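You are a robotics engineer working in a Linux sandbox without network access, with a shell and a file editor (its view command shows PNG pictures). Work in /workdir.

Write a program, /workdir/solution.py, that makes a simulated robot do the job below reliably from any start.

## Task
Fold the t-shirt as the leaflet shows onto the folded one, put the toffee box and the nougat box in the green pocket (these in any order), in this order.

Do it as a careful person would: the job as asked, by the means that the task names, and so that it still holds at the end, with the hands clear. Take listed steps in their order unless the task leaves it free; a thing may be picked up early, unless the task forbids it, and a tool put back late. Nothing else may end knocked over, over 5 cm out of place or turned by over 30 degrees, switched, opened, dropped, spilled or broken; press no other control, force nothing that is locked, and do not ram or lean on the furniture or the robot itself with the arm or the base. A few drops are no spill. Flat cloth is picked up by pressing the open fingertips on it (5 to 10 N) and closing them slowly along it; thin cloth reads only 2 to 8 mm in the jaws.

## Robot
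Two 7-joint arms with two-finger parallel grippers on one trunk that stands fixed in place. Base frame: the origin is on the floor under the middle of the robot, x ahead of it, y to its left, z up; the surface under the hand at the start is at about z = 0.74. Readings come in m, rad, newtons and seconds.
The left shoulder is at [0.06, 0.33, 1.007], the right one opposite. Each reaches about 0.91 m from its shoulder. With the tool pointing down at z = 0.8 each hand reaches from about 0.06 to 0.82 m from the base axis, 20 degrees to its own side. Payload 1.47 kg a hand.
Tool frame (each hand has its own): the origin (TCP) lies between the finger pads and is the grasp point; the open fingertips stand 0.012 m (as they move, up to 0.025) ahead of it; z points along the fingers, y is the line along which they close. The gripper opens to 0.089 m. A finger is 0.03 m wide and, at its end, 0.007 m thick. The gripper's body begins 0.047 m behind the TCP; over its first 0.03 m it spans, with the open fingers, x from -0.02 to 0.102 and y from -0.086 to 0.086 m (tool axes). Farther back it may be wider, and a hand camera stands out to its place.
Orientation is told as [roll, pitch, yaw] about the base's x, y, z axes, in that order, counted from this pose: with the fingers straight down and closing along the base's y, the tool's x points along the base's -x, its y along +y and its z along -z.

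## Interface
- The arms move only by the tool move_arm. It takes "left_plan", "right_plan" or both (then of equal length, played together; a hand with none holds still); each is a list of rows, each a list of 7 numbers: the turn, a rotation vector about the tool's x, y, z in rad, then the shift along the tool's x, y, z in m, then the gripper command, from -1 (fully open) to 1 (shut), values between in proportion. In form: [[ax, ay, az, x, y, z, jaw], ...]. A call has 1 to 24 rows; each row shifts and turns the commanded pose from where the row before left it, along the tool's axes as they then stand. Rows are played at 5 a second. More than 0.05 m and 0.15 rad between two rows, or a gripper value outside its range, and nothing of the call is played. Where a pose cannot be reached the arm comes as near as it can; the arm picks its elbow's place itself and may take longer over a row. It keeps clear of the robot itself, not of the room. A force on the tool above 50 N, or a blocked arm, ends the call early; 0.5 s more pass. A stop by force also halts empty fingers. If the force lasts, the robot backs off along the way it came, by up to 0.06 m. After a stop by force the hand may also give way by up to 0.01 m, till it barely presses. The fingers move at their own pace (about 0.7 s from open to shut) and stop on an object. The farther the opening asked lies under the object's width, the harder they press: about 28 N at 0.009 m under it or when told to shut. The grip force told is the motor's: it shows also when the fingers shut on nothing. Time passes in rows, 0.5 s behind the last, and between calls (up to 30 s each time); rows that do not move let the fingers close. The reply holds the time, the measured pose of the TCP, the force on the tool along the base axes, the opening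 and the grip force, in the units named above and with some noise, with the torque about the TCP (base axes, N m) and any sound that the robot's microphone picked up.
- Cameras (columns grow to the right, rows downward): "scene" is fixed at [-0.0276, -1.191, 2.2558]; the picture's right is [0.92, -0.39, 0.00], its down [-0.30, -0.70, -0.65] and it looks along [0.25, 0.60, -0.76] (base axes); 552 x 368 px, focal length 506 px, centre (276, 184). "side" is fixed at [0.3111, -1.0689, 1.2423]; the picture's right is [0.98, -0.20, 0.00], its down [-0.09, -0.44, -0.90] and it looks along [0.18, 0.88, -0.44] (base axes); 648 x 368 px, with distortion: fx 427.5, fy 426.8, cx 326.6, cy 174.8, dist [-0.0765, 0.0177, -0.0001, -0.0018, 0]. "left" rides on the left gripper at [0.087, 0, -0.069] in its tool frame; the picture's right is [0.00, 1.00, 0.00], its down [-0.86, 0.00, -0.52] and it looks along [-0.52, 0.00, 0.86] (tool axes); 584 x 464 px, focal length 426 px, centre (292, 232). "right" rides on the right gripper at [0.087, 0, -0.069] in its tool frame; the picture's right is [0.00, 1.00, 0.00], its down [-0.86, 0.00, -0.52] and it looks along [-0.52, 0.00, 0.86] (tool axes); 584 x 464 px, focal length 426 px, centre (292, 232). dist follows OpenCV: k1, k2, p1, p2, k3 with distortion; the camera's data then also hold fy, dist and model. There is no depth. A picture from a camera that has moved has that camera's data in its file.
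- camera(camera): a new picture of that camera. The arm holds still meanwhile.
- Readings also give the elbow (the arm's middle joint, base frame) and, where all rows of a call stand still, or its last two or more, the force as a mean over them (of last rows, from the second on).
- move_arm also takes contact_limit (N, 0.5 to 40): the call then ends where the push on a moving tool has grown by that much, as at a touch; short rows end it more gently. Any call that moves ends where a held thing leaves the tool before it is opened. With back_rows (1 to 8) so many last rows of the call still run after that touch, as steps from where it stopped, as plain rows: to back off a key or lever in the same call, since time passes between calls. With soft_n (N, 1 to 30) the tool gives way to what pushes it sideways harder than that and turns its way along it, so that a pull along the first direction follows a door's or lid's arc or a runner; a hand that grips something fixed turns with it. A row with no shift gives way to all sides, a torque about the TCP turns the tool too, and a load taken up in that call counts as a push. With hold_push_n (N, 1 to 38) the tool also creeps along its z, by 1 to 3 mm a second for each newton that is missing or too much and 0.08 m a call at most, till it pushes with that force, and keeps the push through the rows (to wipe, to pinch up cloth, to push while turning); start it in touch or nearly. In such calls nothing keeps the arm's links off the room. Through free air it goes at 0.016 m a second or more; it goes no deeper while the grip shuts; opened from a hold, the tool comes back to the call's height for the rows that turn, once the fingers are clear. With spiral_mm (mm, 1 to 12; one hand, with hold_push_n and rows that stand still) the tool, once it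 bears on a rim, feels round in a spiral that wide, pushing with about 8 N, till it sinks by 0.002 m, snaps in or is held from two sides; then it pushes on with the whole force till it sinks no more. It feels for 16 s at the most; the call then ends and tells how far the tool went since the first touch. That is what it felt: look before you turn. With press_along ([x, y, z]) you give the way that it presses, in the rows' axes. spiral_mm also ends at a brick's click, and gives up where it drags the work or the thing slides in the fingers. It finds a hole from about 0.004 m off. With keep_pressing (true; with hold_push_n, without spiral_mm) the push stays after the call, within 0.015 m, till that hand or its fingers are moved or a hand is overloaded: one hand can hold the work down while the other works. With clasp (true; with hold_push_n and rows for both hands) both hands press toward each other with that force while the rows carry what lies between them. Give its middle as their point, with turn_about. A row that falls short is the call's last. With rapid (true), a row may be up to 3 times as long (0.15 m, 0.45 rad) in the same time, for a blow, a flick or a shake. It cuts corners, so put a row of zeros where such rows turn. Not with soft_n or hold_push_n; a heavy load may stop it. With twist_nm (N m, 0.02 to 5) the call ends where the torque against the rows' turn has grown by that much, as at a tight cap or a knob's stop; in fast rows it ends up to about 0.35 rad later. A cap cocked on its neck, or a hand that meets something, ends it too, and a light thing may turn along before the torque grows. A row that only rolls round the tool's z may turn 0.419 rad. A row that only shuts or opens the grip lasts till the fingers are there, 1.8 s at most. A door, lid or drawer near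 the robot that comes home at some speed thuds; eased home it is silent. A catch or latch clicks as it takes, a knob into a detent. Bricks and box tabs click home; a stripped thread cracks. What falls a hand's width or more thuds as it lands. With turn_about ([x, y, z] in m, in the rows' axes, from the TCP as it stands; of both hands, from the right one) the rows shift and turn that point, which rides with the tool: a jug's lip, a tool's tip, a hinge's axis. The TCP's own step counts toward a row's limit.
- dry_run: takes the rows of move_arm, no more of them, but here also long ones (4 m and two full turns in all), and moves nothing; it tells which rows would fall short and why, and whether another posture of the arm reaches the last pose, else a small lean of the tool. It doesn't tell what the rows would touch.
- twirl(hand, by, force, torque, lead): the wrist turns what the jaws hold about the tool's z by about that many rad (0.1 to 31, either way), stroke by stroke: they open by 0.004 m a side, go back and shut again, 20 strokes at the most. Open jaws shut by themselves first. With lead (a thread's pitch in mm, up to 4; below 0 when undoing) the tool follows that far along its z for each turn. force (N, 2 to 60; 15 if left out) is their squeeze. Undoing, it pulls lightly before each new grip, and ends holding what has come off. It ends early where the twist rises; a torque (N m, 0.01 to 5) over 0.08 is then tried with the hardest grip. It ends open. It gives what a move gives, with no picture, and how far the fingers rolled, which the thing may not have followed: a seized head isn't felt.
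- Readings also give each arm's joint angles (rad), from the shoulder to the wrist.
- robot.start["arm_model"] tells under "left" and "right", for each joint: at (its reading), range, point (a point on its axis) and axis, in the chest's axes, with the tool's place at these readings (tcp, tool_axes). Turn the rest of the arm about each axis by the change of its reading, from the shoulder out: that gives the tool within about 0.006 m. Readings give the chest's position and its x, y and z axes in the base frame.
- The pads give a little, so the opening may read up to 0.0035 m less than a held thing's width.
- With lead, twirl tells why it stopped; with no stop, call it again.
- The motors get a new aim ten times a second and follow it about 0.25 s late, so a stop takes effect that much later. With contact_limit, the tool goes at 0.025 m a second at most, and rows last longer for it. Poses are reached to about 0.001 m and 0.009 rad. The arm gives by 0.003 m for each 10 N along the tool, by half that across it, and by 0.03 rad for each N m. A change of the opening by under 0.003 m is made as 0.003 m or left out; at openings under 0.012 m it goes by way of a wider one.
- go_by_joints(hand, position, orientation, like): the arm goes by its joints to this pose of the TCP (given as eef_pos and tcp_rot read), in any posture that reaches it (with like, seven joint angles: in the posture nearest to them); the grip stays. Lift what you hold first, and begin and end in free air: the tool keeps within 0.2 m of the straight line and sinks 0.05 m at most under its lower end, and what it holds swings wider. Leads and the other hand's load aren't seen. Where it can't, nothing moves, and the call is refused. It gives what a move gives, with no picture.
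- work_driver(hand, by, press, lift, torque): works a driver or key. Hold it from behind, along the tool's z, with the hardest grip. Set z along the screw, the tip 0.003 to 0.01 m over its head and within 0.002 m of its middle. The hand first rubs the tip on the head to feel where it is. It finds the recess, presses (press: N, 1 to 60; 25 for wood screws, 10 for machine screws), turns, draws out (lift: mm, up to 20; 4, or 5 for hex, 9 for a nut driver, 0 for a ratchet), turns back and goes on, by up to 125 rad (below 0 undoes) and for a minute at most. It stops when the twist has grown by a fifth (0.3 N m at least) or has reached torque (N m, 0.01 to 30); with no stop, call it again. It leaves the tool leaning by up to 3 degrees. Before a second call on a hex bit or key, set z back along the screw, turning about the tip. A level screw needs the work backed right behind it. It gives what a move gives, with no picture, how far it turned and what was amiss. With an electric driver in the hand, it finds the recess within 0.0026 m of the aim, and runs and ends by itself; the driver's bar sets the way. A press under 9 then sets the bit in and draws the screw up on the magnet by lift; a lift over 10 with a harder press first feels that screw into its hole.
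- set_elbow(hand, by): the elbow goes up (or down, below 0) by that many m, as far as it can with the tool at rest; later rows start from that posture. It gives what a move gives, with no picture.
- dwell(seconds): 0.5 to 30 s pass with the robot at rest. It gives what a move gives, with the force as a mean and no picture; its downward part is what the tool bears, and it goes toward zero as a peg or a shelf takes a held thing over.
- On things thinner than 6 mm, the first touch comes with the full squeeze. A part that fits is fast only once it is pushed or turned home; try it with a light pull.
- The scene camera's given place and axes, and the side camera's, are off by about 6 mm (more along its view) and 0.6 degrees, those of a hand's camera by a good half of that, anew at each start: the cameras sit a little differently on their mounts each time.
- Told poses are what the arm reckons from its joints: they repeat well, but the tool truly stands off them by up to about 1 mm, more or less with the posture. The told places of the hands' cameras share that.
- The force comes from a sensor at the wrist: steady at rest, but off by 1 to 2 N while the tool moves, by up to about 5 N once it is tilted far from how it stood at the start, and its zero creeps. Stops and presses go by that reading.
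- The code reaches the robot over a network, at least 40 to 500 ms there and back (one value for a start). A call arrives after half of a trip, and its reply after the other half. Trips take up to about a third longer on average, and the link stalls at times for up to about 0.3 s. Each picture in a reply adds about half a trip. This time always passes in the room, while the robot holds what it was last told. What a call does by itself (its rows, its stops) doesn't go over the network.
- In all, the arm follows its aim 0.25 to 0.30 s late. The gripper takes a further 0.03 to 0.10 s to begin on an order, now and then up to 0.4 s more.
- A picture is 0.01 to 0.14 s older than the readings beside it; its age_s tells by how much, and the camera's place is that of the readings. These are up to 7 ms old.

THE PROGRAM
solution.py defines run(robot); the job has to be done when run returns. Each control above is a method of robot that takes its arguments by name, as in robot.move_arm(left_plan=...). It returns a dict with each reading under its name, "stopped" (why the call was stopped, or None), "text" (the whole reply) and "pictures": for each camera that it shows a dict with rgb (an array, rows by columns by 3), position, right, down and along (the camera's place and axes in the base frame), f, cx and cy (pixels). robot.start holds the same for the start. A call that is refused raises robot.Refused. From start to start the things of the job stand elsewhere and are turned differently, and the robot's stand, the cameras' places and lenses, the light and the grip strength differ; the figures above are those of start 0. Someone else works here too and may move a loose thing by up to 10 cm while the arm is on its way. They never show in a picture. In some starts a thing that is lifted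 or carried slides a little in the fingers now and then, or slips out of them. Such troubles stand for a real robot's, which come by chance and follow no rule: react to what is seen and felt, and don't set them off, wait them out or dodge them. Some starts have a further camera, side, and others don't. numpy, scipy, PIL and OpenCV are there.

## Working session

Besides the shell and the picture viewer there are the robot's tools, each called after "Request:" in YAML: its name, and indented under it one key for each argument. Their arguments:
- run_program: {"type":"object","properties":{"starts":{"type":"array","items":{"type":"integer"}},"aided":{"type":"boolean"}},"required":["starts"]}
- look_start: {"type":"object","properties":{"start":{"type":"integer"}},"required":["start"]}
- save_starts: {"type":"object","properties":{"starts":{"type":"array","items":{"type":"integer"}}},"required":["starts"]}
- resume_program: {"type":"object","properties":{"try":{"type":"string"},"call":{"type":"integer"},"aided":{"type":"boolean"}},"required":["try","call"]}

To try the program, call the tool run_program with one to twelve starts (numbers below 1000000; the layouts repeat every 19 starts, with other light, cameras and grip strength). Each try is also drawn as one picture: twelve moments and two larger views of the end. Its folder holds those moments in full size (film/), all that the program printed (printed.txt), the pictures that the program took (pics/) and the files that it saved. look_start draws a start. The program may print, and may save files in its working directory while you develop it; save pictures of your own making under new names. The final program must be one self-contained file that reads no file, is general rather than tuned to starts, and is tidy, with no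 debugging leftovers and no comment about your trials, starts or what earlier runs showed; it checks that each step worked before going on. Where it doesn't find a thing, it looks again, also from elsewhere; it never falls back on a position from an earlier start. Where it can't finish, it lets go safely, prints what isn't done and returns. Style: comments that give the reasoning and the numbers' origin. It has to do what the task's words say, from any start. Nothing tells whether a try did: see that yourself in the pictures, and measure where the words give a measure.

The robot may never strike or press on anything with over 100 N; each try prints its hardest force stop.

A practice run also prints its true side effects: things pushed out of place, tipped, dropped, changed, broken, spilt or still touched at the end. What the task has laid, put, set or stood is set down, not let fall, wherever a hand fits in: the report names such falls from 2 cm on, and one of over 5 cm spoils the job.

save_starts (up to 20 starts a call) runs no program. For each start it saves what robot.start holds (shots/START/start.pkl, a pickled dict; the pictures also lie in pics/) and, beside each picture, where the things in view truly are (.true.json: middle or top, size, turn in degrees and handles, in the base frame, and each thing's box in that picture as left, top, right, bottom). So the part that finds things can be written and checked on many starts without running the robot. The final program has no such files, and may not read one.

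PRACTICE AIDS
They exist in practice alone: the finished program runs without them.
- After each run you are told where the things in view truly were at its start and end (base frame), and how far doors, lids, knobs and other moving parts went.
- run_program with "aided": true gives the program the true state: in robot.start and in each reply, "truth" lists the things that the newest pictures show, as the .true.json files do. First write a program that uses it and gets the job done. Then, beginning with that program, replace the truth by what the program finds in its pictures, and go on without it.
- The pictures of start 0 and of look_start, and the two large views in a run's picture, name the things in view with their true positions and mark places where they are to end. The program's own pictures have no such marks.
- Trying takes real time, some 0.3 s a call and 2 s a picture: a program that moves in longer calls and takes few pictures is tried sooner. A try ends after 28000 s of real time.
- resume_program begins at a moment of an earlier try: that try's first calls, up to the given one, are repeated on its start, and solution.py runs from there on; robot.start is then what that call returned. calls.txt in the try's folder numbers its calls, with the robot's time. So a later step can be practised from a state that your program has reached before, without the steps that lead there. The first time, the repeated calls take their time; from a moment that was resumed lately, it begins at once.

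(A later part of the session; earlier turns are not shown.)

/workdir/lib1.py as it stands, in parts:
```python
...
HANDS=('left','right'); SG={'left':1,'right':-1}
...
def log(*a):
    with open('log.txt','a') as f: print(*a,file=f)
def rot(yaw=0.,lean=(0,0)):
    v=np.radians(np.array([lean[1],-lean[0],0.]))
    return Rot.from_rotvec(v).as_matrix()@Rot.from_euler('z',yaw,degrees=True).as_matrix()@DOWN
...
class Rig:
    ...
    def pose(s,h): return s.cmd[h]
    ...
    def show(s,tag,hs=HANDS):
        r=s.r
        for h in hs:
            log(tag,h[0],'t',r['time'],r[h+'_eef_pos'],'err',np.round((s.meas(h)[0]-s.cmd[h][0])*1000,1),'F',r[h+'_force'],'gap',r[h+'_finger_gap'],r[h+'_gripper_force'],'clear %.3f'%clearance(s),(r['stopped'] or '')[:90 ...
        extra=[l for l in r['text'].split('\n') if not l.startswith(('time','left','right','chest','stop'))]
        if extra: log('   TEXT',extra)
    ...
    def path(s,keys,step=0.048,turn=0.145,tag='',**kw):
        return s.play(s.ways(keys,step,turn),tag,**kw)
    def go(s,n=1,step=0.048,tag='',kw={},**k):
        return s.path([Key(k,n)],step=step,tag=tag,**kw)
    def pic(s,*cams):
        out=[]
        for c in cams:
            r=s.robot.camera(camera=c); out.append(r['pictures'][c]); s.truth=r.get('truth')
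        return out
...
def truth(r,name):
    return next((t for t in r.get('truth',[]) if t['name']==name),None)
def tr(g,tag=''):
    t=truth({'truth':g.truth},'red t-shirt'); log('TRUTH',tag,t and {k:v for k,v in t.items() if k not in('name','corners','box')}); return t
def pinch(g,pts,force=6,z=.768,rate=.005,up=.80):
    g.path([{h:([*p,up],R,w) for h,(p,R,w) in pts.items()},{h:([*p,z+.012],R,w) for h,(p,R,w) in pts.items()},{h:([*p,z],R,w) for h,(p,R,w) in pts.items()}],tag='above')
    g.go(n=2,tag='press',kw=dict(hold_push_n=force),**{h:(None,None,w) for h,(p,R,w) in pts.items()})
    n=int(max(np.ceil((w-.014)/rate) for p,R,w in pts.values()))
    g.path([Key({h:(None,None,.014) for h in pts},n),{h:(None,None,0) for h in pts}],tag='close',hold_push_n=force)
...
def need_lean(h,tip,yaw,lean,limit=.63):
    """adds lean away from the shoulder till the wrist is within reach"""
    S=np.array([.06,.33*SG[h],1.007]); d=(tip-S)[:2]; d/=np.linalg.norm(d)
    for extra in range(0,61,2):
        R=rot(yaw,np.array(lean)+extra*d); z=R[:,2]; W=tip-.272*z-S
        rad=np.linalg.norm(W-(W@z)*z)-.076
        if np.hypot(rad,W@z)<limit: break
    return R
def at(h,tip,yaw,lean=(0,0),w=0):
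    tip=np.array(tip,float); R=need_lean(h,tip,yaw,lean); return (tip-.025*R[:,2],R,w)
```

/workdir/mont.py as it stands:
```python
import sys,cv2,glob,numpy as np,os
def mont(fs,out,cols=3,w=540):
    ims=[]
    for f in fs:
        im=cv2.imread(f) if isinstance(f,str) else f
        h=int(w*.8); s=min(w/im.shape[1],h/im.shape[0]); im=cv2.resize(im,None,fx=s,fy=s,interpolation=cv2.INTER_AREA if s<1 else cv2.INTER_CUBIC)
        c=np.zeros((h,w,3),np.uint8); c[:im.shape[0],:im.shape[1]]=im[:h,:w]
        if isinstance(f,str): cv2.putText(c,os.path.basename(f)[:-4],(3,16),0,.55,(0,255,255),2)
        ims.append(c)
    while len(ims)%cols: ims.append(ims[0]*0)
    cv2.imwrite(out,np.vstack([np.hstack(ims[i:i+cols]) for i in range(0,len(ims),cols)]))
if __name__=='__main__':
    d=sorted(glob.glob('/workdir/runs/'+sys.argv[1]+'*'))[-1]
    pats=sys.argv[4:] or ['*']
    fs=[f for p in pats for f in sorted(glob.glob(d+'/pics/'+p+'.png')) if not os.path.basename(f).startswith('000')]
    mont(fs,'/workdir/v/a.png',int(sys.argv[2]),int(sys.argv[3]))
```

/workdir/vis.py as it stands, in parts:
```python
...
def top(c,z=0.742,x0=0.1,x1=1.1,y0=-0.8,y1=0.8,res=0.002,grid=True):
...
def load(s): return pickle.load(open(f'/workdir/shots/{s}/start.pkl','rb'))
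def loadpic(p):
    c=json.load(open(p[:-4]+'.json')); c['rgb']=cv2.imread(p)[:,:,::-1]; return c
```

View /workdir/v/a.png

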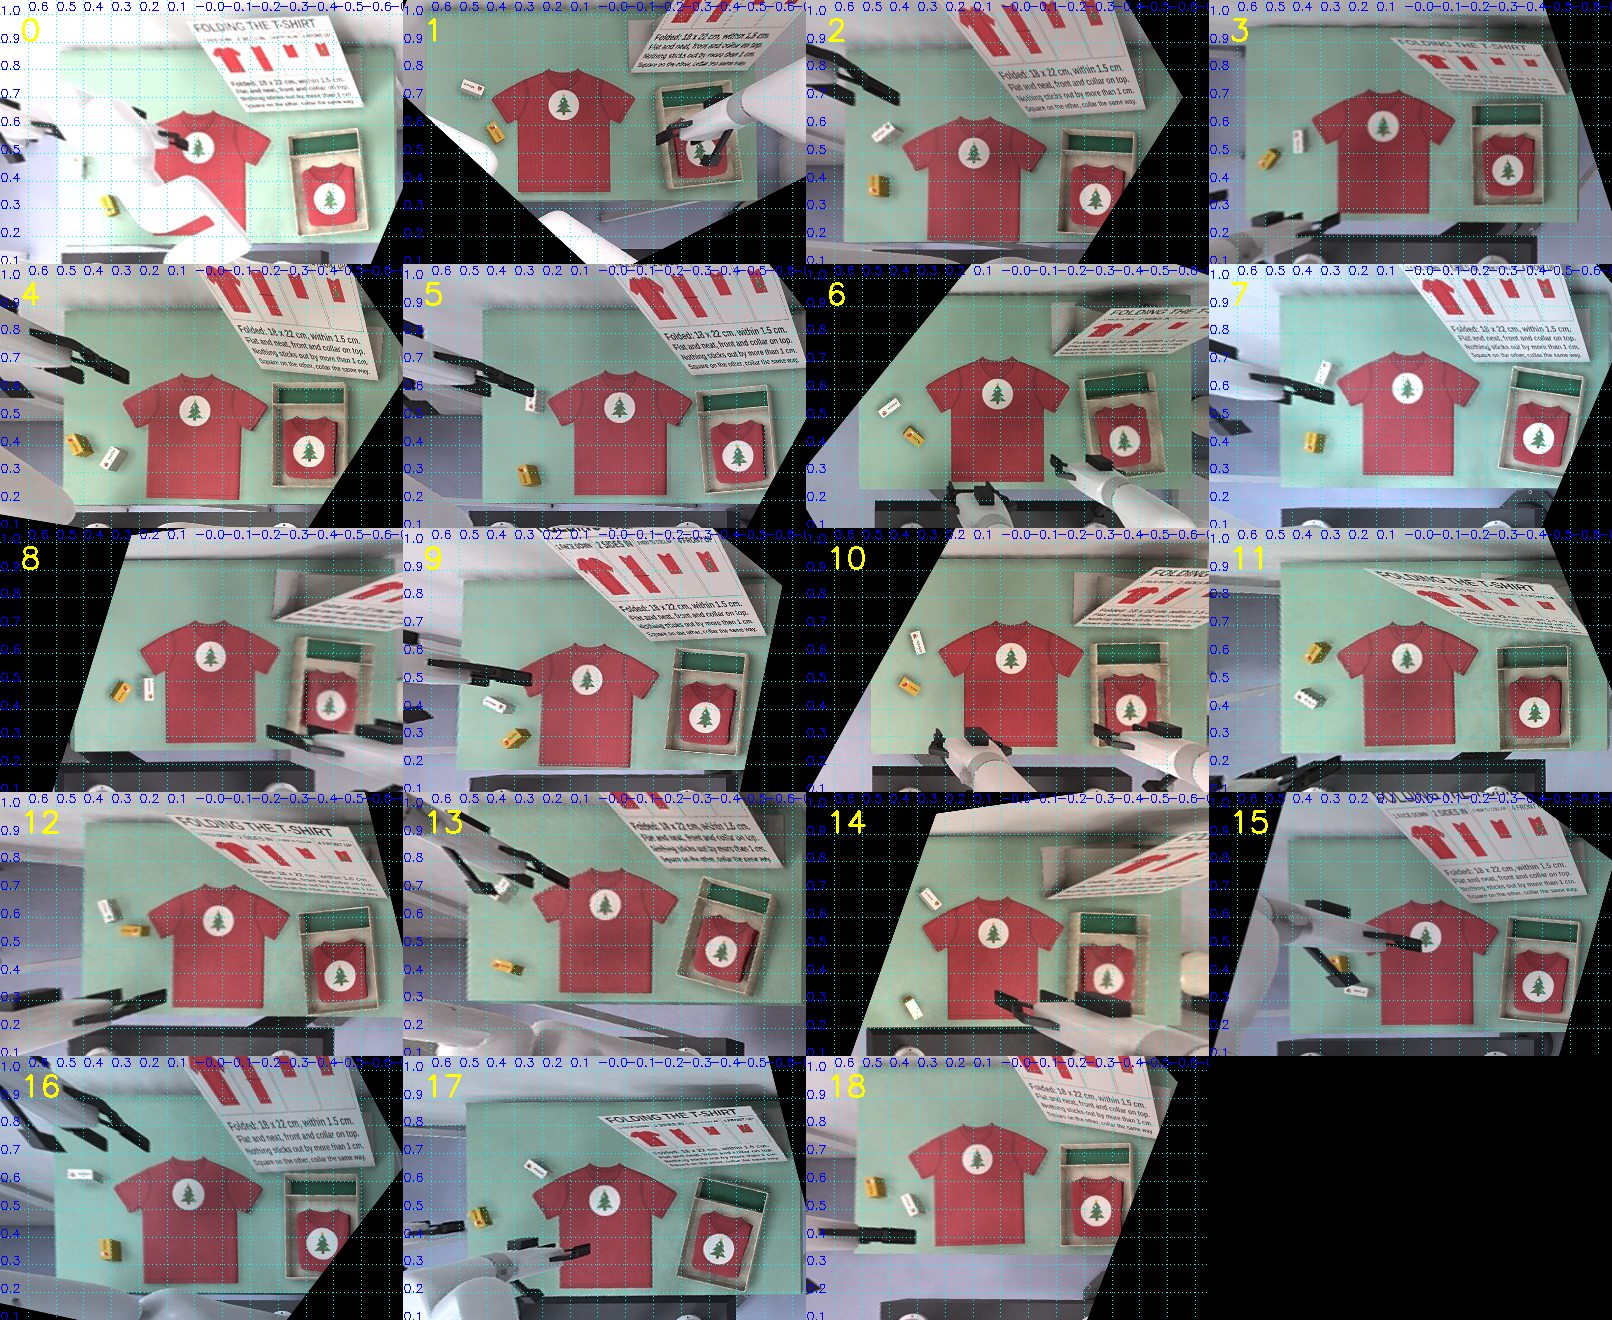

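```bash
cd /workdir && python3 -c "
import vis,numpy as np,json,glob
np.set_printoptions(precision=2,suppress=True,linewidth=200)
r=vis.load(0)
for h in ('left','right'):
    m=r['arm_model'][h]; print(h,m)
for s in range(19):
    r=vis.load(s)
    print(s,np.array(r['left_eef_pos']),np.array(r['left_tcp_rot']),np.array(r['left_joint angles']),'|',np.array(r['right_eef_pos']),np.array(r['right_tcp_rot']),np.array(r['right_joint angles']))
"; cat runs/007_start1/calls.txt | head; grep -n TEXT runs/00*/log.txt | cut -c1-260 | sort -k3 | uniq -f2 | head -20
```

```text
left {'at': [1.25332, -0.23056, -0.79709, 2.00852, -0.17052, 1.30079, -2.6255], 'range': [[-3.05433, 3.05433], [-2.02458, 2.05949], [-3.05433, 3.05433], [-0.05236, 3.15905], [-3.05433, 3.05433], [-1.65806, 3.10669], [-3.05433, 3.05433]], 'point': [[0.06, 0.33, 0.0], [0.06, 0.33, 0.0], [0.0391, 0.3936, 0.2852], [0.0859, 0.3714, 0.2936], [0.3973, 0.21, 0.2754], [0.3973, 0.21, 0.2754], [0.4633, 0.1726, 0.1783]], 'axis': [[0.0, 0.0, -1.0], [0.95, 0.3121, 0.0], [0.0713, -0.2171, -0.9735], [0.4465, 0.8797, -0.1634], [-0.8381, 0.4752, 0.2681], [0.4932, 0.8699, 0.0001], [0.0012, -0.0007, 1.0]], 'slides': [False, False, False, False, False, False, False], 'tcp': [0.4631, 0.1727, 0.0285], 'tool_axes': [[-1.0, -0.0003, 0.0012], [-0.0003, 1.0, 0.0007], [-0.0012, 0.0007, -1.0]]}
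right {'at': [1.43763, -0.50143, -0.83828, 2.06054, -0.36931, 1.4392, -2.42688], 'range': [[-3.05433, 3.05433], [-2.02458, 2.05949], [-3.05433, 3.05433], [-0.05236, 3.15905], [-3.05433, 3.05433], [-1.65806, 3.10669], [-3.05433, 3.05433]], 'point': [[0.06, -0.33, 0.0], [0.06, -0.33, 0.0], [0.0413, -0.4696, 0.2569], [0.0841, -0.4443, 0.2738], [0.3659, -0.2367, 0.3014], [0.3659, -0.2367, 0.3014], [0.4236, -0.1867, 0.2046]], 'axis': [[0.0, 0.0, 1.0], [-0.9912, 0.1327, 0.0], [-0.0638, -0.4765, 0.8769], [-0.5763, 0.7349, 0.3574], [0.749, 0.6499, -0.1287], [-0.6554, 0.7552, -0.0007], [0.0024, 0.0012, -1.0]], 'slides': [False, False, False, False, False, False, False], 'tcp': [0.4239, -0.1866, 0.0548], 'tool_axes': [[-1.0, 0.0, -0.0024], [0.0, 1.0, 0.0012], [0.0024, 0.0012, -1.0]]}
0 [0.46 0.17 1.04] [0. 0. 0.] [ 1.25 -0.23 -0.8   2.01 -0.17  1.3  -2.62] | [ 0.42 -0.19  1.06] [ 0. -0.  0.] [ 1.44 -0.5  -0.84  2.06 -0.37  1.44 -2.43]
1 [0.29 0.66 1.08] [-0.  0.  0.] [-0.64 -0.28 -0.28  1.98 -0.07  1.42  2.24] | [ 0.46 -0.07  0.97] [0. 0. 0.] [ 0.48  0.02  0.1   2.01 -0.    1.12 -2.56]
2 [0.46 0.28 1.04] [0. 0. 0.] [ 0.68 -0.3  -0.48  2.12 -0.14  1.3  -2.88] | [ 0.46 -0.04  1.01] [0. 0. 0.] [ 0.48  0.07  0.16  1.84 -0.01  1.24 -2.5 ]
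3 [0.43 0.31 1.02] [ 0. -0.  0.] [ 0.89 -0.49 -0.7   2.22 -0.32  1.32 -2.81] | [ 0.39 -0.04  1.07] [0. 0. 0.] [ 0.65 -0.15  0.06  1.9   0.01  1.39 -2.44]
4 [0.46 0.27 1.02] [0. 0. 0.] [ 1.31 -0.47 -0.97  2.12 -0.4   1.33 -2.65] | [ 0.43 -0.17  1.03] [0. 0. 0.] [ 1.44 -0.43 -0.87  2.11 -0.33  1.33 -2.44]
5 [0.45 0.12 1.01] [ 0.  0. -0.] [ 0.71 -0.12 -0.2   2.05 -0.02  1.2  -2.62] | [ 0.42 -0.19  1.02] [0. 0. 0.] [ 1.41 -0.51 -0.86  2.17 -0.39  1.33 -2.43]
6 [0.41 0.21 1.03] [ 0. -0.  0.] [ 1.42 -0.63 -0.85  2.19 -0.46  1.42 -2.39] | [ 0.45 -0.09  0.98] [0. 0. 0.] [ 0.48 -0.02  0.07  2.04  0.    1.13 -2.59]
7 [0.35 0.61 1.06] [0. 0. 0.] [-0.92 -0.27  0.14  2.06  0.04  1.35  2.35] | [ 0.44 -0.14  1.05] [ 0. -0.  0.] [ 1.46 -0.3  -0.87  1.99 -0.23  1.36 -2.48]
8 [0.45 0.11 1.05] [0. 0. 0.] [ 0.49 -0.1   0.03  1.91  0.    1.33 -2.62] | [ 0.44 -0.26  1.  ] [0. 0. 0.] [ 1.41 -0.65 -1.    2.23 -0.55  1.33 -2.48]
9 [0.49 0.34 1.02] [0. 0. 0.] [ 1.3  -0.41 -1.15  2.04 -0.39  1.31 -2.85] | [ 0.44 -0.15  1.  ] [-0. -0.  0.] [ 1.46 -0.33 -0.9   2.14 -0.28  1.22 -2.47]
10 [0.44 0.27 1.06] [0. 0. 0.] [ 1.17 -0.49 -0.79  2.07 -0.35  1.44 -2.65] | [ 0.44 -0.14  1.03] [0. 0. 0.] [ 1.45 -0.31 -0.88  2.07 -0.25  1.29 -2.48]
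11 [0.4  0.24 1.07] [0. 0. 0.] [ 0.62 -0.46 -0.28  2.18 -0.13  1.41 -2.75] | [ 0.43 -0.18  1.02] [0. 0. 0.] [ 1.43 -0.45 -0.87  2.15 -0.35  1.31 -2.44]
12 [0.49 0.21 0.99] [0. 0. 0.] [ 1.82 -0.56 -1.32  2.04 -0.56  1.3  -2.42] | [ 0.44 -0.27  1.04] [ 0.  0. -0.] [ 1.58 -0.83 -1.02  2.1  -0.68  1.56 -2.38]
13 [0.42 0.19 1.05] [-0.  0.  0.] [ 0.68 -0.32 -0.26  2.12 -0.08  1.33 -2.69] | [ 0.51 -0.25  0.99] [0. 0. 0.] [ 1.36 -0.17 -1.12  2.04 -0.16  1.18 -2.83]
14 [0.45 0.26 1.04] [0. 0. 0.] [ 1.25 -0.5  -0.86  2.12 -0.38  1.38 -2.62] | [ 0.43 -0.17  1.04] [0. 0. 0.] [ 1.44 -0.45 -0.86  2.11 -0.34  1.35 -2.44]
15 [0.44 0.14 0.98] [0. 0. 0.] [ 1.42 -0.27 -0.89  2.16 -0.22  1.16 -2.5 ] | [ 0.44 -0.28  0.99] [0. 0. 0.] [ 1.28 -0.59 -0.97  2.27 -0.5   1.28 -2.58]
16 [0.42 0.18 1.07] [0. 0. 0.] [ 0.68 -0.3  -0.25  2.05 -0.08  1.39 -2.69] | [ 0.47 -0.16  0.98] [ 0. -0.  0.] [ 0.61 -0.09 -0.2   2.12 -0.02  1.12 -2.73]
17 [0.49 0.2  0.98] [-0.  0. -0.] [ 1.85 -0.55 -1.34  2.04 -0.55  1.29 -2.42] | [ 0.43 -0.17  1.  ] [-0.  0.  0.] [ 1.44 -0.41 -0.9   2.19 -0.34  1.24 -2.44]
18 [0.36 0.29 1.08] [0. 0. 0.] [ 1.09 -0.79 -0.61  2.21 -0.42  1.61 -2.53] | [ 0.38 -0.11  1.07] [ 0.  0. -0.] [ 0.84 -0.32 -0.2   2.07 -0.06  1.38 -2.47]
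1 3.6 s move_arm
2 5.9 s move_arm
3 7.1 s move_arm
4 8.5 s move_arm
5 10.2 s move_arm
6 10.6 s camera
7 11.3 s camera
8 13.3 s move_arm
runs/006_start10/log.txt:12:   TEXT ['stopped in row 2 (left hand): the held thing left the tool; the commanded pose is now the measured one']
runs/006_start14/log.txt:34:   TEXT ['stops so far: 1, the hardest at 50 N', 'stopped in row 4 (right hand): the force on the tool passed its limit at 50 N (the readings are from after the stop) (hand on the other arm); the commanded pose is now the measured o
runs/006_start12/log.txt:34:   TEXT ['stops so far: 1, the hardest at 50 N', 'stopped in row 4 (right hand): the force on the tool passed its limit at 50 N (the readings are from after the stop); the commanded pose is now the measured one']
runs/006_start0/log.txt:30:   TEXT ['stops so far: 1, the hardest at 50 N', 'stopped in row 5 (left hand): the force on the tool passed its limit at 50 N (the readings are from after the stop); the commanded pose is now the measured one']
runs/006_start0/log.txt:33:   TEXT ['stops so far: 1, the hardest at 50 N']
runs/006_start14/log.txt:36:   TEXT ['stops so far: 2, the hardest at 50 N', 'stopped in row 2 (right hand): the force on the tool passed its limit at 50 N (the readings are from after the stop); the commanded pose is now the measured one']
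runs/006_start14/log.txt:38:   TEXT ['stops so far: 2, the hardest at 50 N']
```

```bash
cd /workdir && cat > ids.py <<'EOF'
import vis,json,numpy as np
T={}
for s in range(19):
    r=vis.load(s); T[s]=[round(float(v),2) for v in (*r['left_eef_pos'][:2],*r['right_eef_pos'][:2])]
print('IDS='+repr(T))
print("def layout(robot):\n    r=robot.start; v=np.array([*r['left_eef_pos'][:2],*r['right_eef_pos'][:2]]); return min(IDS,key=lambda s:np.abs(v-IDS[s]).sum())")
EOF
python3 ids.py > idlib.py
cat > e7.py <<'EOF'
YAW={'left':0,'right':180}
def ready(g):
    g.go(left=([.40,.25,1.0],None,.05),right=([.35,-.3,1.0],None,.05),tag='out') if g.r['left_joint angles'][6]<0 else None
    if g.r['left_joint angles'][6]>0:
        g.go(right=([.35,-.3,1.0],None,.05))
        g.r=g.robot.go_by_joints(hand='left',position=[.42,.22,1.0],orientation=[0,0,0],like=[.7,-.3,-.3,2.1,-.1,1.3,-2.7]); g.cmd['left']=(np.array([.42,.22,1.]),rot(0)); g.show('joints')
    g.path([dict(right=(None,rot(-a),None)) for a in (90,180)],tag='turn')
def look(g,x,y,z=1.15,lean=24):
    g.go(left=([.42,.3,1.0],rot(10),.04),tag='park')
    g.go(right=at('right',[x,y,z],180,(lean,0),.089)); g.pic('right'); return tr(g)
def run(robot):
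    g=Rig(robot); t0=time.time(); L=layout(robot)
    V={0:(.04,6,0),14:(.055,6,0),12:(.04,9,0),1:(.045,7,0),5:(.055,9,0),16:(.045,7,20),3:(.07,6,0),7:(.03,7,0)}
    w,F,lf=V[L]; log('variant',L,V[L])
    t=truth(g.r,'red t-shirt'); c=np.array(t['own_corners']); hem=c[:2,:2].mean(0); nk=np.array(t['neck'][:2])
    u=(nk-hem)/np.linalg.norm(nk-hem); v=np.array([-u[1],u[0]]); x0,yc=hem
    ready(g)
    A={'left':.408,'right':.017}; P={h:hem+u*A[h]+v*.088 for h in HANDS}
    R={h:need_lean(h,np.array([*P[h],.744]),YAW[h],(0,0)) for h in HANDS}
    for ln in range(0,40,2):
        R['left']=rot(0,(ln,0)); z=R['left'][:,2]; W=np.array([*P['left'],.744])-.272*z-[.06,.33,1.007]
        if np.hypot(np.linalg.norm(W-(W@z)*z)-.076,W@z)<.62: break
    log('lean',ln)
    P2={h:P[h]-.025*R[h][:2,2] for h in HANDS}
    g.go(left=([*P2['left'],.85],R['left'],w),right=([P2['right'][0]+.03,P2['right'][1]-.06,.85],None,w))
    pinch(g,{h:(P2[h],R[h],w) for h in HANDS},force=F)
    g.pic('left','right')
    X={h:x0+A[h] for h in HANDS}
    ys=float(np.clip(-.03+max(x0-.25,0)*.7,yc-.09,yc))
    def sheet(y,H,lr=0,ll=0,dy=0,yw=0):
        return dict(left=at('left',[X['left'],y,.744+H],yw,(ln,ll)),right=at('right',[X['right'],y+dy,.744+H],180,(0,lr)))
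    y=yc+.088
    g.path([sheet(y,.03),sheet(y-.02,.08,10)],tag='up',step=.03); g.pic('left','right')
    g.path([sheet(y-.04,.2,30),sheet(y-.02,.345,45,dy=-.03,yw=10)],tag='lift',step=.04)
    g.pic('left','right','scene')
    g.path([sheet(ys+.29,.345,55,dy=-.06,yw=20)],tag='over',step=.03)
    e=ys-.088+w/2
    g.path([sheet(ys+.26,.315,55,dy=-.05,yw=15),sheet(ys+.16,.225,45,dy=-.02,yw=5),sheet(ys+.06,.135,35),sheet(e+.04,.04,25,lf),sheet(e+.015,.015,25,lf),sheet(e,.01,25,lf)],tag='lay',step=.03)
    g.pic('left','right'); tr(g)
    g.path([{h:(None,None,.03) for h in HANDS},{h:(g.pose(h)[0]+[0,-.025,.005],None,.03) for h in HANDS},{h:(g.pose(h)[0]+[0,-.04,.08],None,.03) for h in HANDS}],tag='open')
    log('ys',ys)
    look(g,x0+.24,ys+.04)
    print(round(time.time()-t0))
EOF
cat lib1.py idlib.py e7.py > solution.py
```

```text
(no output)
```

Request:
run_program:
  starts: [0,14,12,1,5,16,3,7]
  aided: true

```text
start 0: the program ran to its end; ended at 39 s after 23 calls; force stops 0; side effects: none; picture: runs/008_start0/film.png
truly, at the start (base frame, m): red t-shirt middle [0.451, -0.03, 0.742], its own corners (two of the hem, then the upper outer ends) [[0.219, 0.137, 0.742], [0.22, -0.196, 0.742], [0.566, -0.282, 0.743], [0.566, 0.223, 0.743]], the middle of its top edge [0.654, -0.03, 0.742], 100% lying open; toffee box middle [0.327, 0.28, 0.751], turned 23.0 degrees; green pocket top [0.54, -0.488, 0.744], turned -84.0 degrees; nougat box middle [0.463, 0.385, 0.75], turned 177.0 degrees; gift tray middle [0.399, -0.501, 0.754], turned -84.0 degrees; folded red t-shirt middle [0.361, -0.504, 0.754], turned -85.0 degrees
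truly, at the end (base frame, m): red t-shirt middle [0.454, 0.002, 0.744], its own corners (two of the hem, then the upper outer ends) [[0.221, -0.039, 0.749], [0.228, 0.129, 0.742], [0.567, 0.208, 0.742], [0.571, 0.048, 0.748]], the middle of its top edge [0.654, -0.035, 0.742], 75% lying open; toffee box middle [0.327, 0.28, 0.751], turned 23.0 degrees; green pocket top [0.54, -0.488, 0.744], turned -84.0 degrees; nougat box middle [0.463, 0.385, 0.75], turned 177.0 degrees
181

start 14: the program ran to its end; ended at 46 s after 23 calls; force stops 0; side effects: none; picture: runs/008_start14/film.png
truly, at the start (base frame, m): red t-shirt middle [0.451, 0.02, 0.742], its own corners (two of the hem, then the upper outer ends) [[0.219, 0.187, 0.742], [0.22, -0.146, 0.742], [0.566, -0.232, 0.743], [0.566, 0.273, 0.743]], the middle of its top edge [0.654, 0.02, 0.742], 100% lying open; toffee box middle [0.268, 0.323, 0.751], turned -149.0 degrees; green pocket top [0.568, -0.384, 0.744], turned -92.0 degrees; nougat box middle [0.661, 0.258, 0.75], turned 41.0 degrees; folded red t-shirt middle [0.388, -0.376, 0.754], turned -93.0 degrees; gift tray middle [0.427, -0.378, 0.754], turned -92.0 degrees; folding leaflet middle [0.764, -0.372, 0.873], turned -87.0 degrees
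truly, at the end (base frame, m): red t-shirt middle [0.451, 0.004, 0.745], its own corners (two of the hem, then the upper outer ends) [[0.223, -0.036, 0.76], [0.218, 0.121, 0.742], [0.554, 0.212, 0.741], [0.568, 0.051, 0.749]], the middle of its top edge [0.652, -0.03, 0.742], 75% lying open; toffee box middle [0.268, 0.323, 0.751], turned -149.0 degrees; green pocket top [0.568, -0.384, 0.744], turned -92.0 degrees; nougat box middle [0.661, 0.258, 0.75], turned 41.0 degrees
210

start 12: the program crashed; ended at 22 s after 18 calls; force stops 0; side effects: none; picture: runs/008_start12/film.png
truly, at the start (base frame, m): red t-shirt middle [0.501, -0.08, 0.742], its own corners (two of the hem, then the upper outer ends) [[0.27, 0.087, 0.742], [0.27, -0.246, 0.742], [0.616, -0.332, 0.743], [0.616, 0.173, 0.743]], the middle of its top edge [0.704, -0.08, 0.742], 100% lying open; toffee box middle [0.547, 0.208, 0.751], turned 86.0 degrees; green pocket top [0.592, -0.516, 0.744], turned -84.0 degrees; nougat box middle [0.616, 0.3, 0.75], turned 22.0 degrees; folded red t-shirt middle [0.413, -0.534, 0.754], turned -84.0 degrees; gift tray middle [0.451, -0.531, 0.754], turned -84.0 degrees; folding leaflet middle [0.782, -0.491, 0.873], turned -94.0 degrees
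truly, at the end (base frame, m): red t-shirt middle [0.501, -0.08, 0.742], its own corners (two of the hem, then the upper outer ends) [[0.27, 0.087, 0.742], [0.27, -0.246, 0.742], [0.616, -0.332, 0.743], [0.616, 0.173, 0.743]], the middle of its top edge [0.704, -0.08, 0.742], 100% lying open; toffee box middle [0.547, 0.208, 0.751], turned 86.0 degrees; green pocket top [0.592, -0.516, 0.744], turned -84.0 degrees; nougat box middle [0.616, 0.3, 0.75], turned 22.0 degrees
Traceback (most recent call last):
  File "solution.py", line 161, in run
    g.path([sheet(ys+.26,.315,55,dy=-.05,yw=15),sheet(ys+.16,.225,45,dy=-.02,yw=5),sheet(ys+.06,.135,35),sheet(e+.04,.04,25,lf),sheet(e+.015,.015,25,lf),sheet(e,.01,25,lf)],tag='lay',step=.03)
    ~~~~~~^^^^^^^^^^^^^^^^^^^^^^^^^^^^^^^^^^^^^^^^^^^^^^^^^^^^^^^^^^^^^^^^^^^^^^^^^^^^^^^^^^^^^^^^^^^^^^^^^^^^^^^^^^^^^^^^^^^^^^^^^^^^^^^^^^^^^^^^^^^^^^^^^^^^^^^^^^^^^^^^^^^^^^^^^^^^^^^^^^^^^^
  File "solution.py", line 61, in path
    return s.play(s.ways(keys,step,turn),tag,**kw)
           ~~~~~~^^^^^^^^^^^^^^^^^^^^^^^^^^^^^^^^^
  File "solution.py", line 35, in play
    s.r=s.robot.move_arm(**{h+'_plan':s.rows(h,w[i:i+24]) for h,w in ways.items()},**kw)
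        ~~~~~~~~~~~~~~~~^^^^^^^^^^^^^^^^^^^^^^^^^^^^^^^^^^^^^^^^^^^^^^^^^^^^^^^^^^^^^^^^
Refused: row 1 steps farther than a row can; nothing moved

start 1: the program ran to its end; ended at 62 s after 24 calls; force stops 0; side effects: none; picture: runs/008_start1/film.png
truly, at the start (base frame, m): red t-shirt middle [0.601, 0.12, 0.742], its own corners (two of the hem, then the upper outer ends) [[0.369, 0.287, 0.742], [0.37, -0.046, 0.742], [0.716, -0.132, 0.743], [0.716, 0.373, 0.743]], the middle of its top edge [0.804, 0.12, 0.742], 100% lying open; toffee box middle [0.58, 0.372, 0.751], turned -148.0 degrees; green pocket top [0.708, -0.336, 0.744], turned -84.0 degrees; nougat box middle [0.741, 0.452, 0.75], turned 68.0 degrees; folded red t-shirt middle [0.529, -0.355, 0.754], turned -84.0 degrees; gift tray middle [0.567, -0.351, 0.754], turned -84.0 degrees
truly, at the end (base frame, m): red t-shirt middle [0.604, 0.088, 0.744], its own corners (two of the hem, then the upper outer ends) [[0.374, 0.043, 0.758], [0.374, 0.209, 0.742], [0.721, 0.299, 0.746], [0.719, 0.132, 0.747]], the middle of its top edge [0.803, 0.047, 0.742], 75% lying open; toffee box middle [0.58, 0.372, 0.751], turned -148.0 degrees; green pocket top [0.708, -0.336, 0.744], turned -84.0 degrees; nougat box middle [0.741, 0.452, 0.75], turned 68.0 degrees
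245

start 5: the program ran to its end; ended at 43 s after 23 calls; force stops 0; side effects: none; picture: runs/008_start5/film.png
truly, at the start (base frame, m): red t-shirt middle [0.451, -0.08, 0.742], its own corners (two of the hem, then the upper outer ends) [[0.22, 0.087, 0.742], [0.22, -0.246, 0.742], [0.566, -0.332, 0.743], [0.566, 0.173, 0.743]], the middle of its top edge [0.654, -0.08, 0.742], 100% lying open; toffee box middle [0.287, 0.231, 0.751], turned -164.0 degrees; green pocket top [0.553, -0.501, 0.744], turned -85.0 degrees; nougat box middle [0.554, 0.21, 0.75], turned -5.0 degrees; folded red t-shirt middle [0.374, -0.517, 0.754], turned -85.0 degrees; gift tray middle [0.412, -0.514, 0.754], turned -85.0 degrees
truly, at the end (base frame, m): red t-shirt middle [0.449, -0.05, 0.745], its own corners (two of the hem, then the upper outer ends) [[0.222, -0.093, 0.752], [0.215, 0.059, 0.742], [0.557, 0.165, 0.745], [0.57, -0.003, 0.747]], the middle of its top edge [0.65, -0.083, 0.742], 75% lying open; toffee box middle [0.287, 0.231, 0.751], turned -164.0 degrees; green pocket top [0.553, -0.501, 0.744], turned -85.0 degrees; nougat box middle [0.554, 0.21, 0.75], turned -5.0 degrees
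200

start 16: the program ran to its end; ended at 47 s after 23 calls; force stops 0; side effects: none; picture: runs/008_start16/film.png
truly, at the start (base frame, m): red t-shirt middle [0.453, -0.002, 0.742], its own corners (two of the hem, then the upper outer ends) [[0.22, 0.163, 0.742], [0.223, -0.17, 0.742], [0.57, -0.253, 0.743], [0.566, 0.251, 0.743]], the middle of its top edge [0.656, 0.0, 0.742], 100% lying open; toffee box middle [0.332, 0.259, 0.751], turned 3.0 degrees; green pocket top [0.555, -0.483, 0.744], turned -90.0 degrees; nougat box middle [0.588, 0.341, 0.75], turned -91.0 degrees; gift tray middle [0.414, -0.483, 0.754], turned -90.0 degrees; folded red t-shirt middle [0.375, -0.483, 0.754], turned -90.0 degrees; folding leaflet middle [0.726, -0.446, 0.873], turned -86.0 degrees
truly, at the end (base frame, m): red t-shirt middle [0.456, 0.005, 0.745], its own corners (two of the hem, then the upper outer ends) [[0.223, -0.037, 0.748], [0.229, 0.129, 0.742], [0.568, 0.21, 0.746], [0.572, 0.05, 0.748]], the middle of its top edge [0.657, -0.029, 0.742], 75% lying open; toffee box middle [0.332, 0.259, 0.751], turned 3.0 degrees; green pocket top [0.555, -0.483, 0.744], turned -90.0 degrees; nougat box middle [0.588, 0.341, 0.75], turned -91.0 degrees
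197

start 3: the program ran to its end; ended at 49 s after 23 calls; force stops 0; side effects: none; picture: runs/008_start3/film.png
truly, at the start (base frame, m): red t-shirt middle [0.501, 0.07, 0.742], its own corners (two of the hem, then the upper outer ends) [[0.269, 0.237, 0.742], [0.27, -0.096, 0.742], [0.616, -0.182, 0.743], [0.616, 0.323, 0.743]], the middle of its top edge [0.704, 0.07, 0.742], 100% lying open; toffee box middle [0.464, 0.47, 0.751], turned -37.0 degrees; green pocket top [0.631, -0.384, 0.744], turned -89.0 degrees; nougat box middle [0.529, 0.359, 0.75], turned -178.0 degrees
truly, at the end (base frame, m): red t-shirt middle [0.502, 0.013, 0.745], its own corners (two of the hem, then the upper outer ends) [[0.27, -0.034, 0.749], [0.27, 0.117, 0.742], [0.613, 0.221, 0.746], [0.618, 0.065, 0.746]], the middle of its top edge [0.7, -0.021, 0.742], 71% lying open; toffee box middle [0.464, 0.47, 0.751], turned -37.0 degrees; green pocket top [0.631, -0.384, 0.744], turned -89.0 degrees; nougat box middle [0.529, 0.359, 0.75], turned -178.0 degrees
201

start 7: the program ran to its end; ended at 54 s after 24 calls; force stops 0; side effects: none; picture: runs/008_start7/film.png
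truly, at the start (base frame, m): red t-shirt middle [0.516, -0.004, 0.742], its own corners (two of the hem, then the upper outer ends) [[0.285, 0.164, 0.742], [0.284, -0.169, 0.742], [0.63, -0.257, 0.743], [0.632, 0.248, 0.743]], the middle of its top edge [0.719, -0.005, 0.742], 100% lying open; toffee box middle [0.4, 0.322, 0.751], turned -11.0 degrees; green pocket top [0.611, -0.52, 0.744], turned -98.0 degrees; nougat box middle [0.648, 0.279, 0.75], turned 157.0 degrees
truly, at the end (base frame, m): red t-shirt middle [0.518, 0.027, 0.745], its own corners (two of the hem, then the upper outer ends) [[0.287, -0.009, 0.748], [0.29, 0.122, 0.742], [0.626, 0.234, 0.742], [0.638, 0.075, 0.749]], the middle of its top edge [0.717, -0.009, 0.742], 74% lying open; toffee box middle [0.4, 0.322, 0.751], turned -11.0 degrees; green pocket top [0.611, -0.52, 0.744], turned -98.0 degrees; nougat box middle [0.648, 0.279, 0.75], turned 157.0 degrees
234
```

```bash
cd /workdir && cat > tops.py <<'EOF'
import vis,glob,cv2,sys,numpy as np,re
pre=sys.argv[1]; idx=int(sys.argv[2]) if len(sys.argv)>2 else -1
res=float(sys.argv[3]) if len(sys.argv)>3 else .0013
ims=[]
for d in sorted(glob.glob(f'runs/{pre}_start*'),key=lambda d:int(d.split('start')[1])):
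    fs=[f for f in sorted(glob.glob(d+'/pics/*.png')) if 'left' in f or 'right' in f]
    try: f=fs[idx]
    except IndexError: continue
    c=vis.loadpic(f); p=np.array(c['position']); a=np.array(c['along']); m=p+a*(.745-p[2])/a[2]
    im=vis.top(c,.745,m[0]-.24,m[0]+.32,m[1]-.25,m[1]+.25,res)[:int(.55/res),:int(.49/res)]
    cv2.putText(im,d.split('start')[1]+' '+f.split('/')[-1][:-4],(30,35),0,.7,(0,255,255),2); ims.append(im)
n=min(4,len(ims))
while len(ims)%n: ims.append(ims[0]*0)
cv2.imwrite('v/a.png',np.vstack([np.hstack(ims[i:i+n]) for i in range(0,len(ims),n)]))
EOF
python3 tops.py 008; for s in 0 14 1 5 16 3 7; do grep -h -E "variant|lean|close|over|TEXT" runs/008_start$s/log.txt | cut -c1-200; done; cat runs/008_start12/log.txt | cut -c1-200 | head -20
```

```text
variant 0 (0.04, 6, 0)
lean 0
close l t 19.4 [0.6293, 0.0576, 0.7665] err [ 1.7 -0.4  2.5] F [0.6, -0.4, 5.2] gap 0.0055 3.1 clear 0.043 
close r t 19.4 [0.2368, 0.0596, 0.7678] err [0.2 1.1 2.6] F [0.3, 0.7, 5.7] gap 0.0055 4.0 clear 0.043 
over l t 26.7 [0.6269, 0.2607, 1.1153] err [-0.6  0.7  1.3] F [-0.8, -0.2, 0.0] gap 0.0036 28.0 clear 0.038 
over r t 26.7 [0.237, 0.1802, 1.1031] err [ 0.5  0.7 -0.2] F [0.7, 0.6, -0.6] gap 0.0053 3.2 clear 0.038 
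variant 14 (0.055, 6, 0)
lean 0
close l t 22.2 [0.629, 0.1067, 0.7673] err [ 1.4 -1.3  3.5] F [-2.0, 0.5, 7.2] gap 0.0048 6.8 clear 0.065 
close r t 22.2 [0.2368, 0.109, 0.7674] err [0.2 0.5 4. ] F [0.1, -0.1, 6.6] gap 0.0051 3.9 clear 0.065 
over l t 29.2 [0.6277, 0.2594, 1.1134] err [ 0.2 -0.6 -0.6] F [-0.5, -0.3, -0.6] gap 0.0045 5.9 clear 0.055 
over r t 29.2 [0.2375, 0.1806, 1.1034] err [1.  1.1 0.1] F [0.7, -0.4, -3.0] gap 0.0051 4.3 clear 0.055 
variant 1 (0.045, 7, 0)
lean 8
close l t 31.2 [0.7758, 0.2078, 0.7684] err [ 1.3 -0.2  3.2] F [-0.6, 0.6, 6.7] gap 0.0051 5.7 clear 0.020 
close r t 31.2 [0.3887, 0.2083, 0.7669] err [ 2.1 -0.2  2.7] F [-0.1, -1.7, 7.1] gap 0.0065 4.0 clear 0.020 
over l t 44.1 [0.7682, 0.3421, 1.1109] err [ 0.1 -1.4 -1.3] F [-0.3, -0.8, 0.5] gap 0.0051 4.7 clear 0.063 
over r t 44.1 [0.3874, 0.2638, 1.1037] err [0.9 0.6 0.4] F [1.4, -0.4, 0.5] gap 0.0031 27.7 clear 0.063 
variant 5 (0.055, 9, 0)
lean 0
close l t 19.7 [0.6293, 0.0059, 0.7674] err [ 1.2 -2.1  3.3] F [-0.2, -0.7, 8.5] gap 0.0056 5.9 clear 0.094 
close r t 19.7 [0.2381, 0.0105, 0.7672] err [1.  2.  5.7] F [0.1, -0.5, 8.9] gap 0.0044 27.9 clear 0.094 
over l t 26.8 [0.6285, 0.2095, 1.1138] err [ 0.5 -1.  -0.2] F [-1.4, 0.0, -0.3] gap 0.0048 3.2 clear 0.096 
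over r t 26.8 [0.2365, 0.1303, 1.1013] err [-0.5  0.3 -2. ] F [1.1, 0.1, -0.4] gap 0.004 27.9 clear 0.096 
variant 16 (0.045, 7, 20)
lean 0
close l t 21.6 [0.6315, 0.0864, 0.767] err [ 2.7 -1.4  2.6] F [-1.2, -0.4, 6.2] gap 0.004 25.1 clear 0.077 
close r t 21.6 [0.2378, 0.087, 0.7674] err [0.  2.4 4. ] F [-0.4, 0.2, 7.8] gap 0.0064 5.1 clear 0.077 
over l t 31.2 [0.6288, 0.2601, 1.1132] err [-0.7  0.1 -0.8] F [-0.8, -0.3, -0.5] gap 0.004 24.2 clear 0.068 
over r t 31.2 [0.2384, 0.1795, 1.1019] err [-0.1 -0.  -1.4] F [-1.3, -0.1, 0.2] gap 0.0035 25.2 clear 0.068 
variant 3 (0.07, 6, 0)
lean 0
close l t 23.9 [0.6788, 0.1565, 0.7664] err [ 1.2 -1.5  3.6] F [-0.4, -0.8, 6.2] gap 0.0064 7.8 clear 0.031 
close r t 23.9 [0.2874, 0.1601, 0.7673] err [0.8 1.6 4.4] F [0.9, -0.3, 6.3] gap 0.0068 8.4 clear 0.031 
over l t 33.8 [0.6751, 0.2733, 1.1135] err [ 0.2 -0.6 -0.4] F [-1.2, -0.1, -0.3] gap 0.0059 7.2 clear 0.057 
over r t 33.8 [0.2866, 0.1932, 1.1024] err [ 0.1  0.  -0.9] F [2.0, 0.1, -0.9] gap 0.0064 7.8 clear 0.057 
variant 7 (0.03, 7, 0)
lean 0
close l t 26.9 [0.6943, 0.0821, 0.7671] err [ 1.3 -1.1  1.8] F [0.1, 0.5, 6.9] gap 0.0051 3.9 clear 0.034 
close r t 26.9 [0.3026, 0.0869, 0.7674] err [0.6 1.5 1.3] F [-0.5, -1.3, 7.5] gap 0.0024 20.3 clear 0.034 
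over l t 38.0 [0.6891, 0.2836, 1.1142] err [ 0.1 -0.8  0.4] F [-0.7, 0.2, -0.1] gap 0.0049 2.3 clear 0.046 
over r t 38.0 [0.3015, 0.2034, 1.1021] err [ 0.  -0.3 -1.2] F [0.3, -0.7, 1.2] gap 0.0016 19.7 clear 0.046 
variant 12 (0.04, 9, 0)
out l t 1.4 [0.4001, 0.2495, 0.9999] err [ 0.1 -0.5 -0.1] F [0.3, 0.0, -0.4] gap 0.05 0.2 clear 0.403 
out r t 1.4 [0.3496, -0.3004, 1.0001] err [-0.4 -0.4  0.1] F [0.0, 0.3, 0.0] gap 0.0503 0.0 clear 0.403 
turn r t 6.5 [0.3495, -0.3007, 1.0003] err [-0.5 -0.7  0.3] F [0.1, -0.1, 0.3] gap 0.0503 0.1 clear 0.403 
lean 2
 l t 9.5 [0.672, 0.0143, 0.8525] err [-5.2  6.3  2.5] F [0.2, 0.2, -0.5] gap 0.0394 0.1 clear 0.142 
 r t 9.5 [0.3162, -0.0522, 0.8498] err [-0.9 -0.7 -0.2] F [0.1, -0.4, 0.0] gap 0.0401 0.1 clear 0.142 
above l t 10.8 [0.6742, 0.0131, 0.8305] err [-3.   5.1 62.5] F [0.5, -0.1, -0.4] gap 0.0394 0.1 clear 0.150 
above r t 10.8 [0.3014, -0.022, 0.8242] err [ 14.3 -30.5  56.2] F [-0.2, -0.1, 0.0] gap 0.0401 0.0 clear 0.150 
press l t 11.9 [0.6744, 0.0126, 0.822] err [ 0.2 -0.5 -8.5] F [0.1, 0.2, -0.2] gap 0.0394 0.1 clear 0.150 
press r t 11.9 [0.3013, -0.0228, 0.8168] err [-0.1 -0.8 -7.4] F [0.0, 0.1, 0.3] gap 0.0401 0.1 clear 0.150 
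close l t 15.1 [0.6758, 0.0126, 0.7862] err [  1.3  -0.5 -35.9] F [0.2, 0.2, 0.1] gap 0.0 22.5 clear 0.151 
close r t 15.1 [0.3011, -0.0223, 0.7824] err [ -0.3  -0.3 -34.3] F [-0.3, -0.1, 0.4] gap 0.0 22.4 clear 0.151 
up l t 16.8 [0.6762, 0.0107, 0.7929] err [ -0.9  22.2 -56.1] F [0.4, 0.3, -0.4] gap 0.0 22.2 clear 0.156 
up r t 16.8 [0.286, 0.0083, 0.7992] err [ -1.   24.1 -49.4] F [0.1, -0.3, 0.3] gap 0.0 23.0 clear 0.156 
lift l t 18.5 [0.6754, 0.001, 0.8409] err [   5.     8.8 -271.6] F [0.3, 0.5, -0.2] gap 0.0 22.8 clear 0.163 
lift r t 18.5 [0.2862, -0.0014, 0.8681] err [  -0.8   57.8 -238.6] F [-0.3, -0.4, -0.3] gap 0.0 23.2 clear 0.163 
over l t 20.4 [0.6789, 0.0071, 0.8494] err [   3.5 -203.7 -264.5] F [0.3, 0.2, -0.3] gap 0.0 22.8 clear 0.165 
over r t 20.4 [0.2872, 0.0195, 0.8772] err [ 2.000e-01 -1.105e+02 -2.261e+02] F [-0.4, -0.3, 0.1] gap 0.0 22.4 clear 0.165 
lay l t 22.2 [0.705, 0.0798, 0.9562] err [ 31.  167.5 128.6] F [-0.3, 0.3, -0.2] gap 0.0 22.4 clear 0.096 
```

View /workdir/v/a.png

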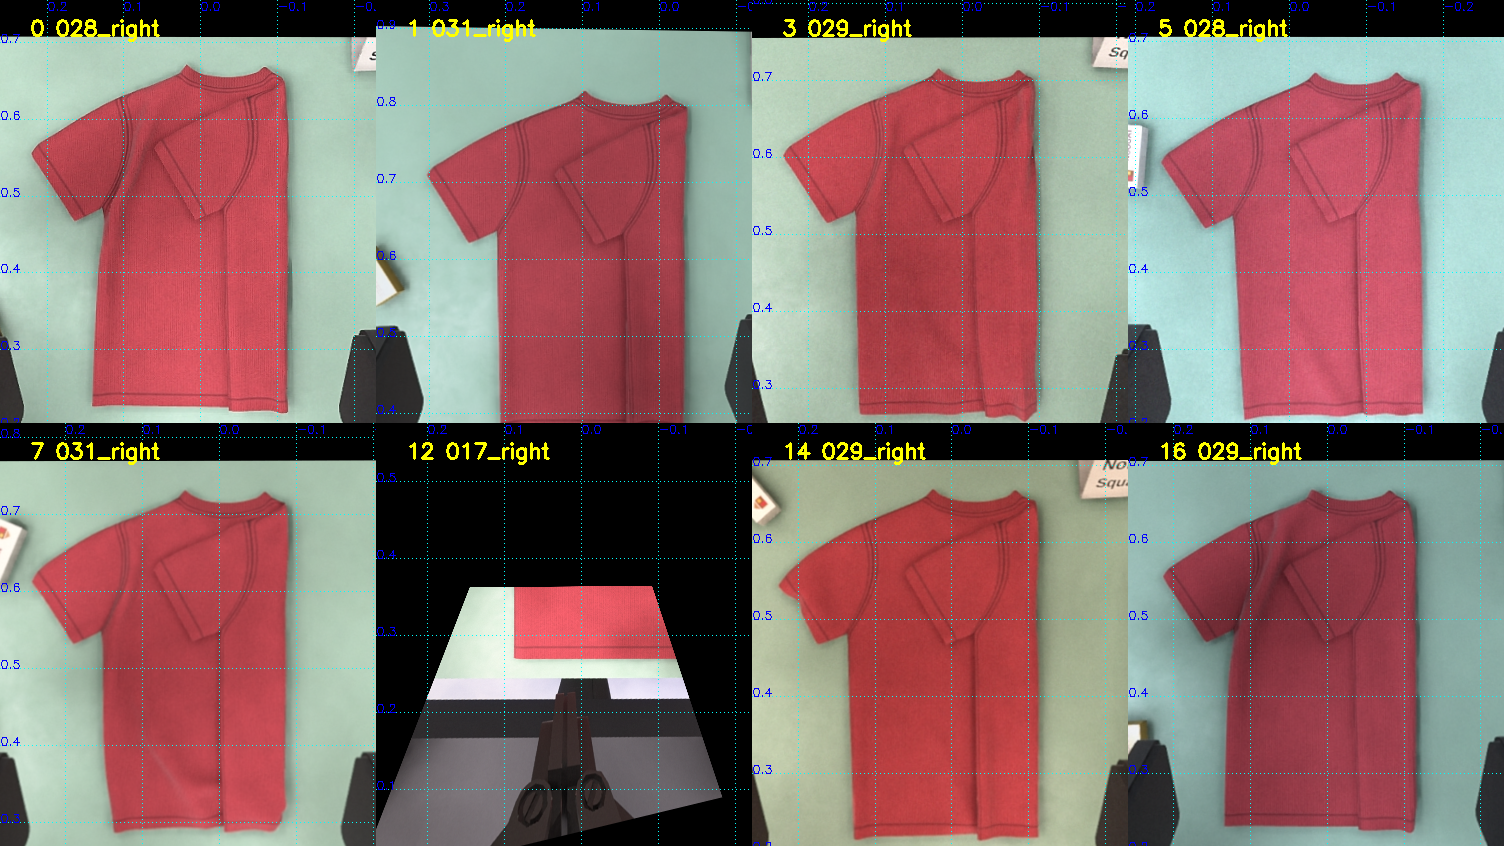

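```bash
cd /workdir && python3 -c "
import mont
mont.mont(['runs/008_start0/pics/028_right.png','runs/008_start1/pics/031_right.png','shots/3/pics/'+sorted(__import__('os').listdir('shots/3/pics'))[1],]+sorted(__import__('glob').glob('runs/008_start14/pics/0[012]*.png'))[3:-1],'v/a.png',4,440)
"; ls shots/3/pics runs/008_start14/pics; cat runs/008_start7/calls.txt | head -8
```

```text
runs/008_start14/pics:
000_left.json
000_left.png
000_right.json
000_right.png
000_scene.json
000_scene.png
000_side.json
000_side.png
010_left.json
010_left.png
011_right.json
011_right.png
013_left.json
013_left.png
014_right.json
014_right.png
016_left.json
016_left.png
017_right.json
017_right.png
018_scene.json
018_scene.png
022_left.json
022_left.png
023_right.json
023_right.png
029_right.json
029_right.png

shots/3/pics:
000_left.json
000_left.png
000_left.true.json
000_right.json
000_right.png
000_right.true.json
000_scene.json
000_scene.png
000_scene.true.json
000_side.json
000_side.png
000_side.true.json
1 1.5 s move_arm
2 8.2 s go_by_joints
3 13.5 s move_arm
4 16.5 s move_arm
5 18.1 s move_arm
6 19.4 s move_arm
7 26.9 s move_arm
8 27.2 s camera
```

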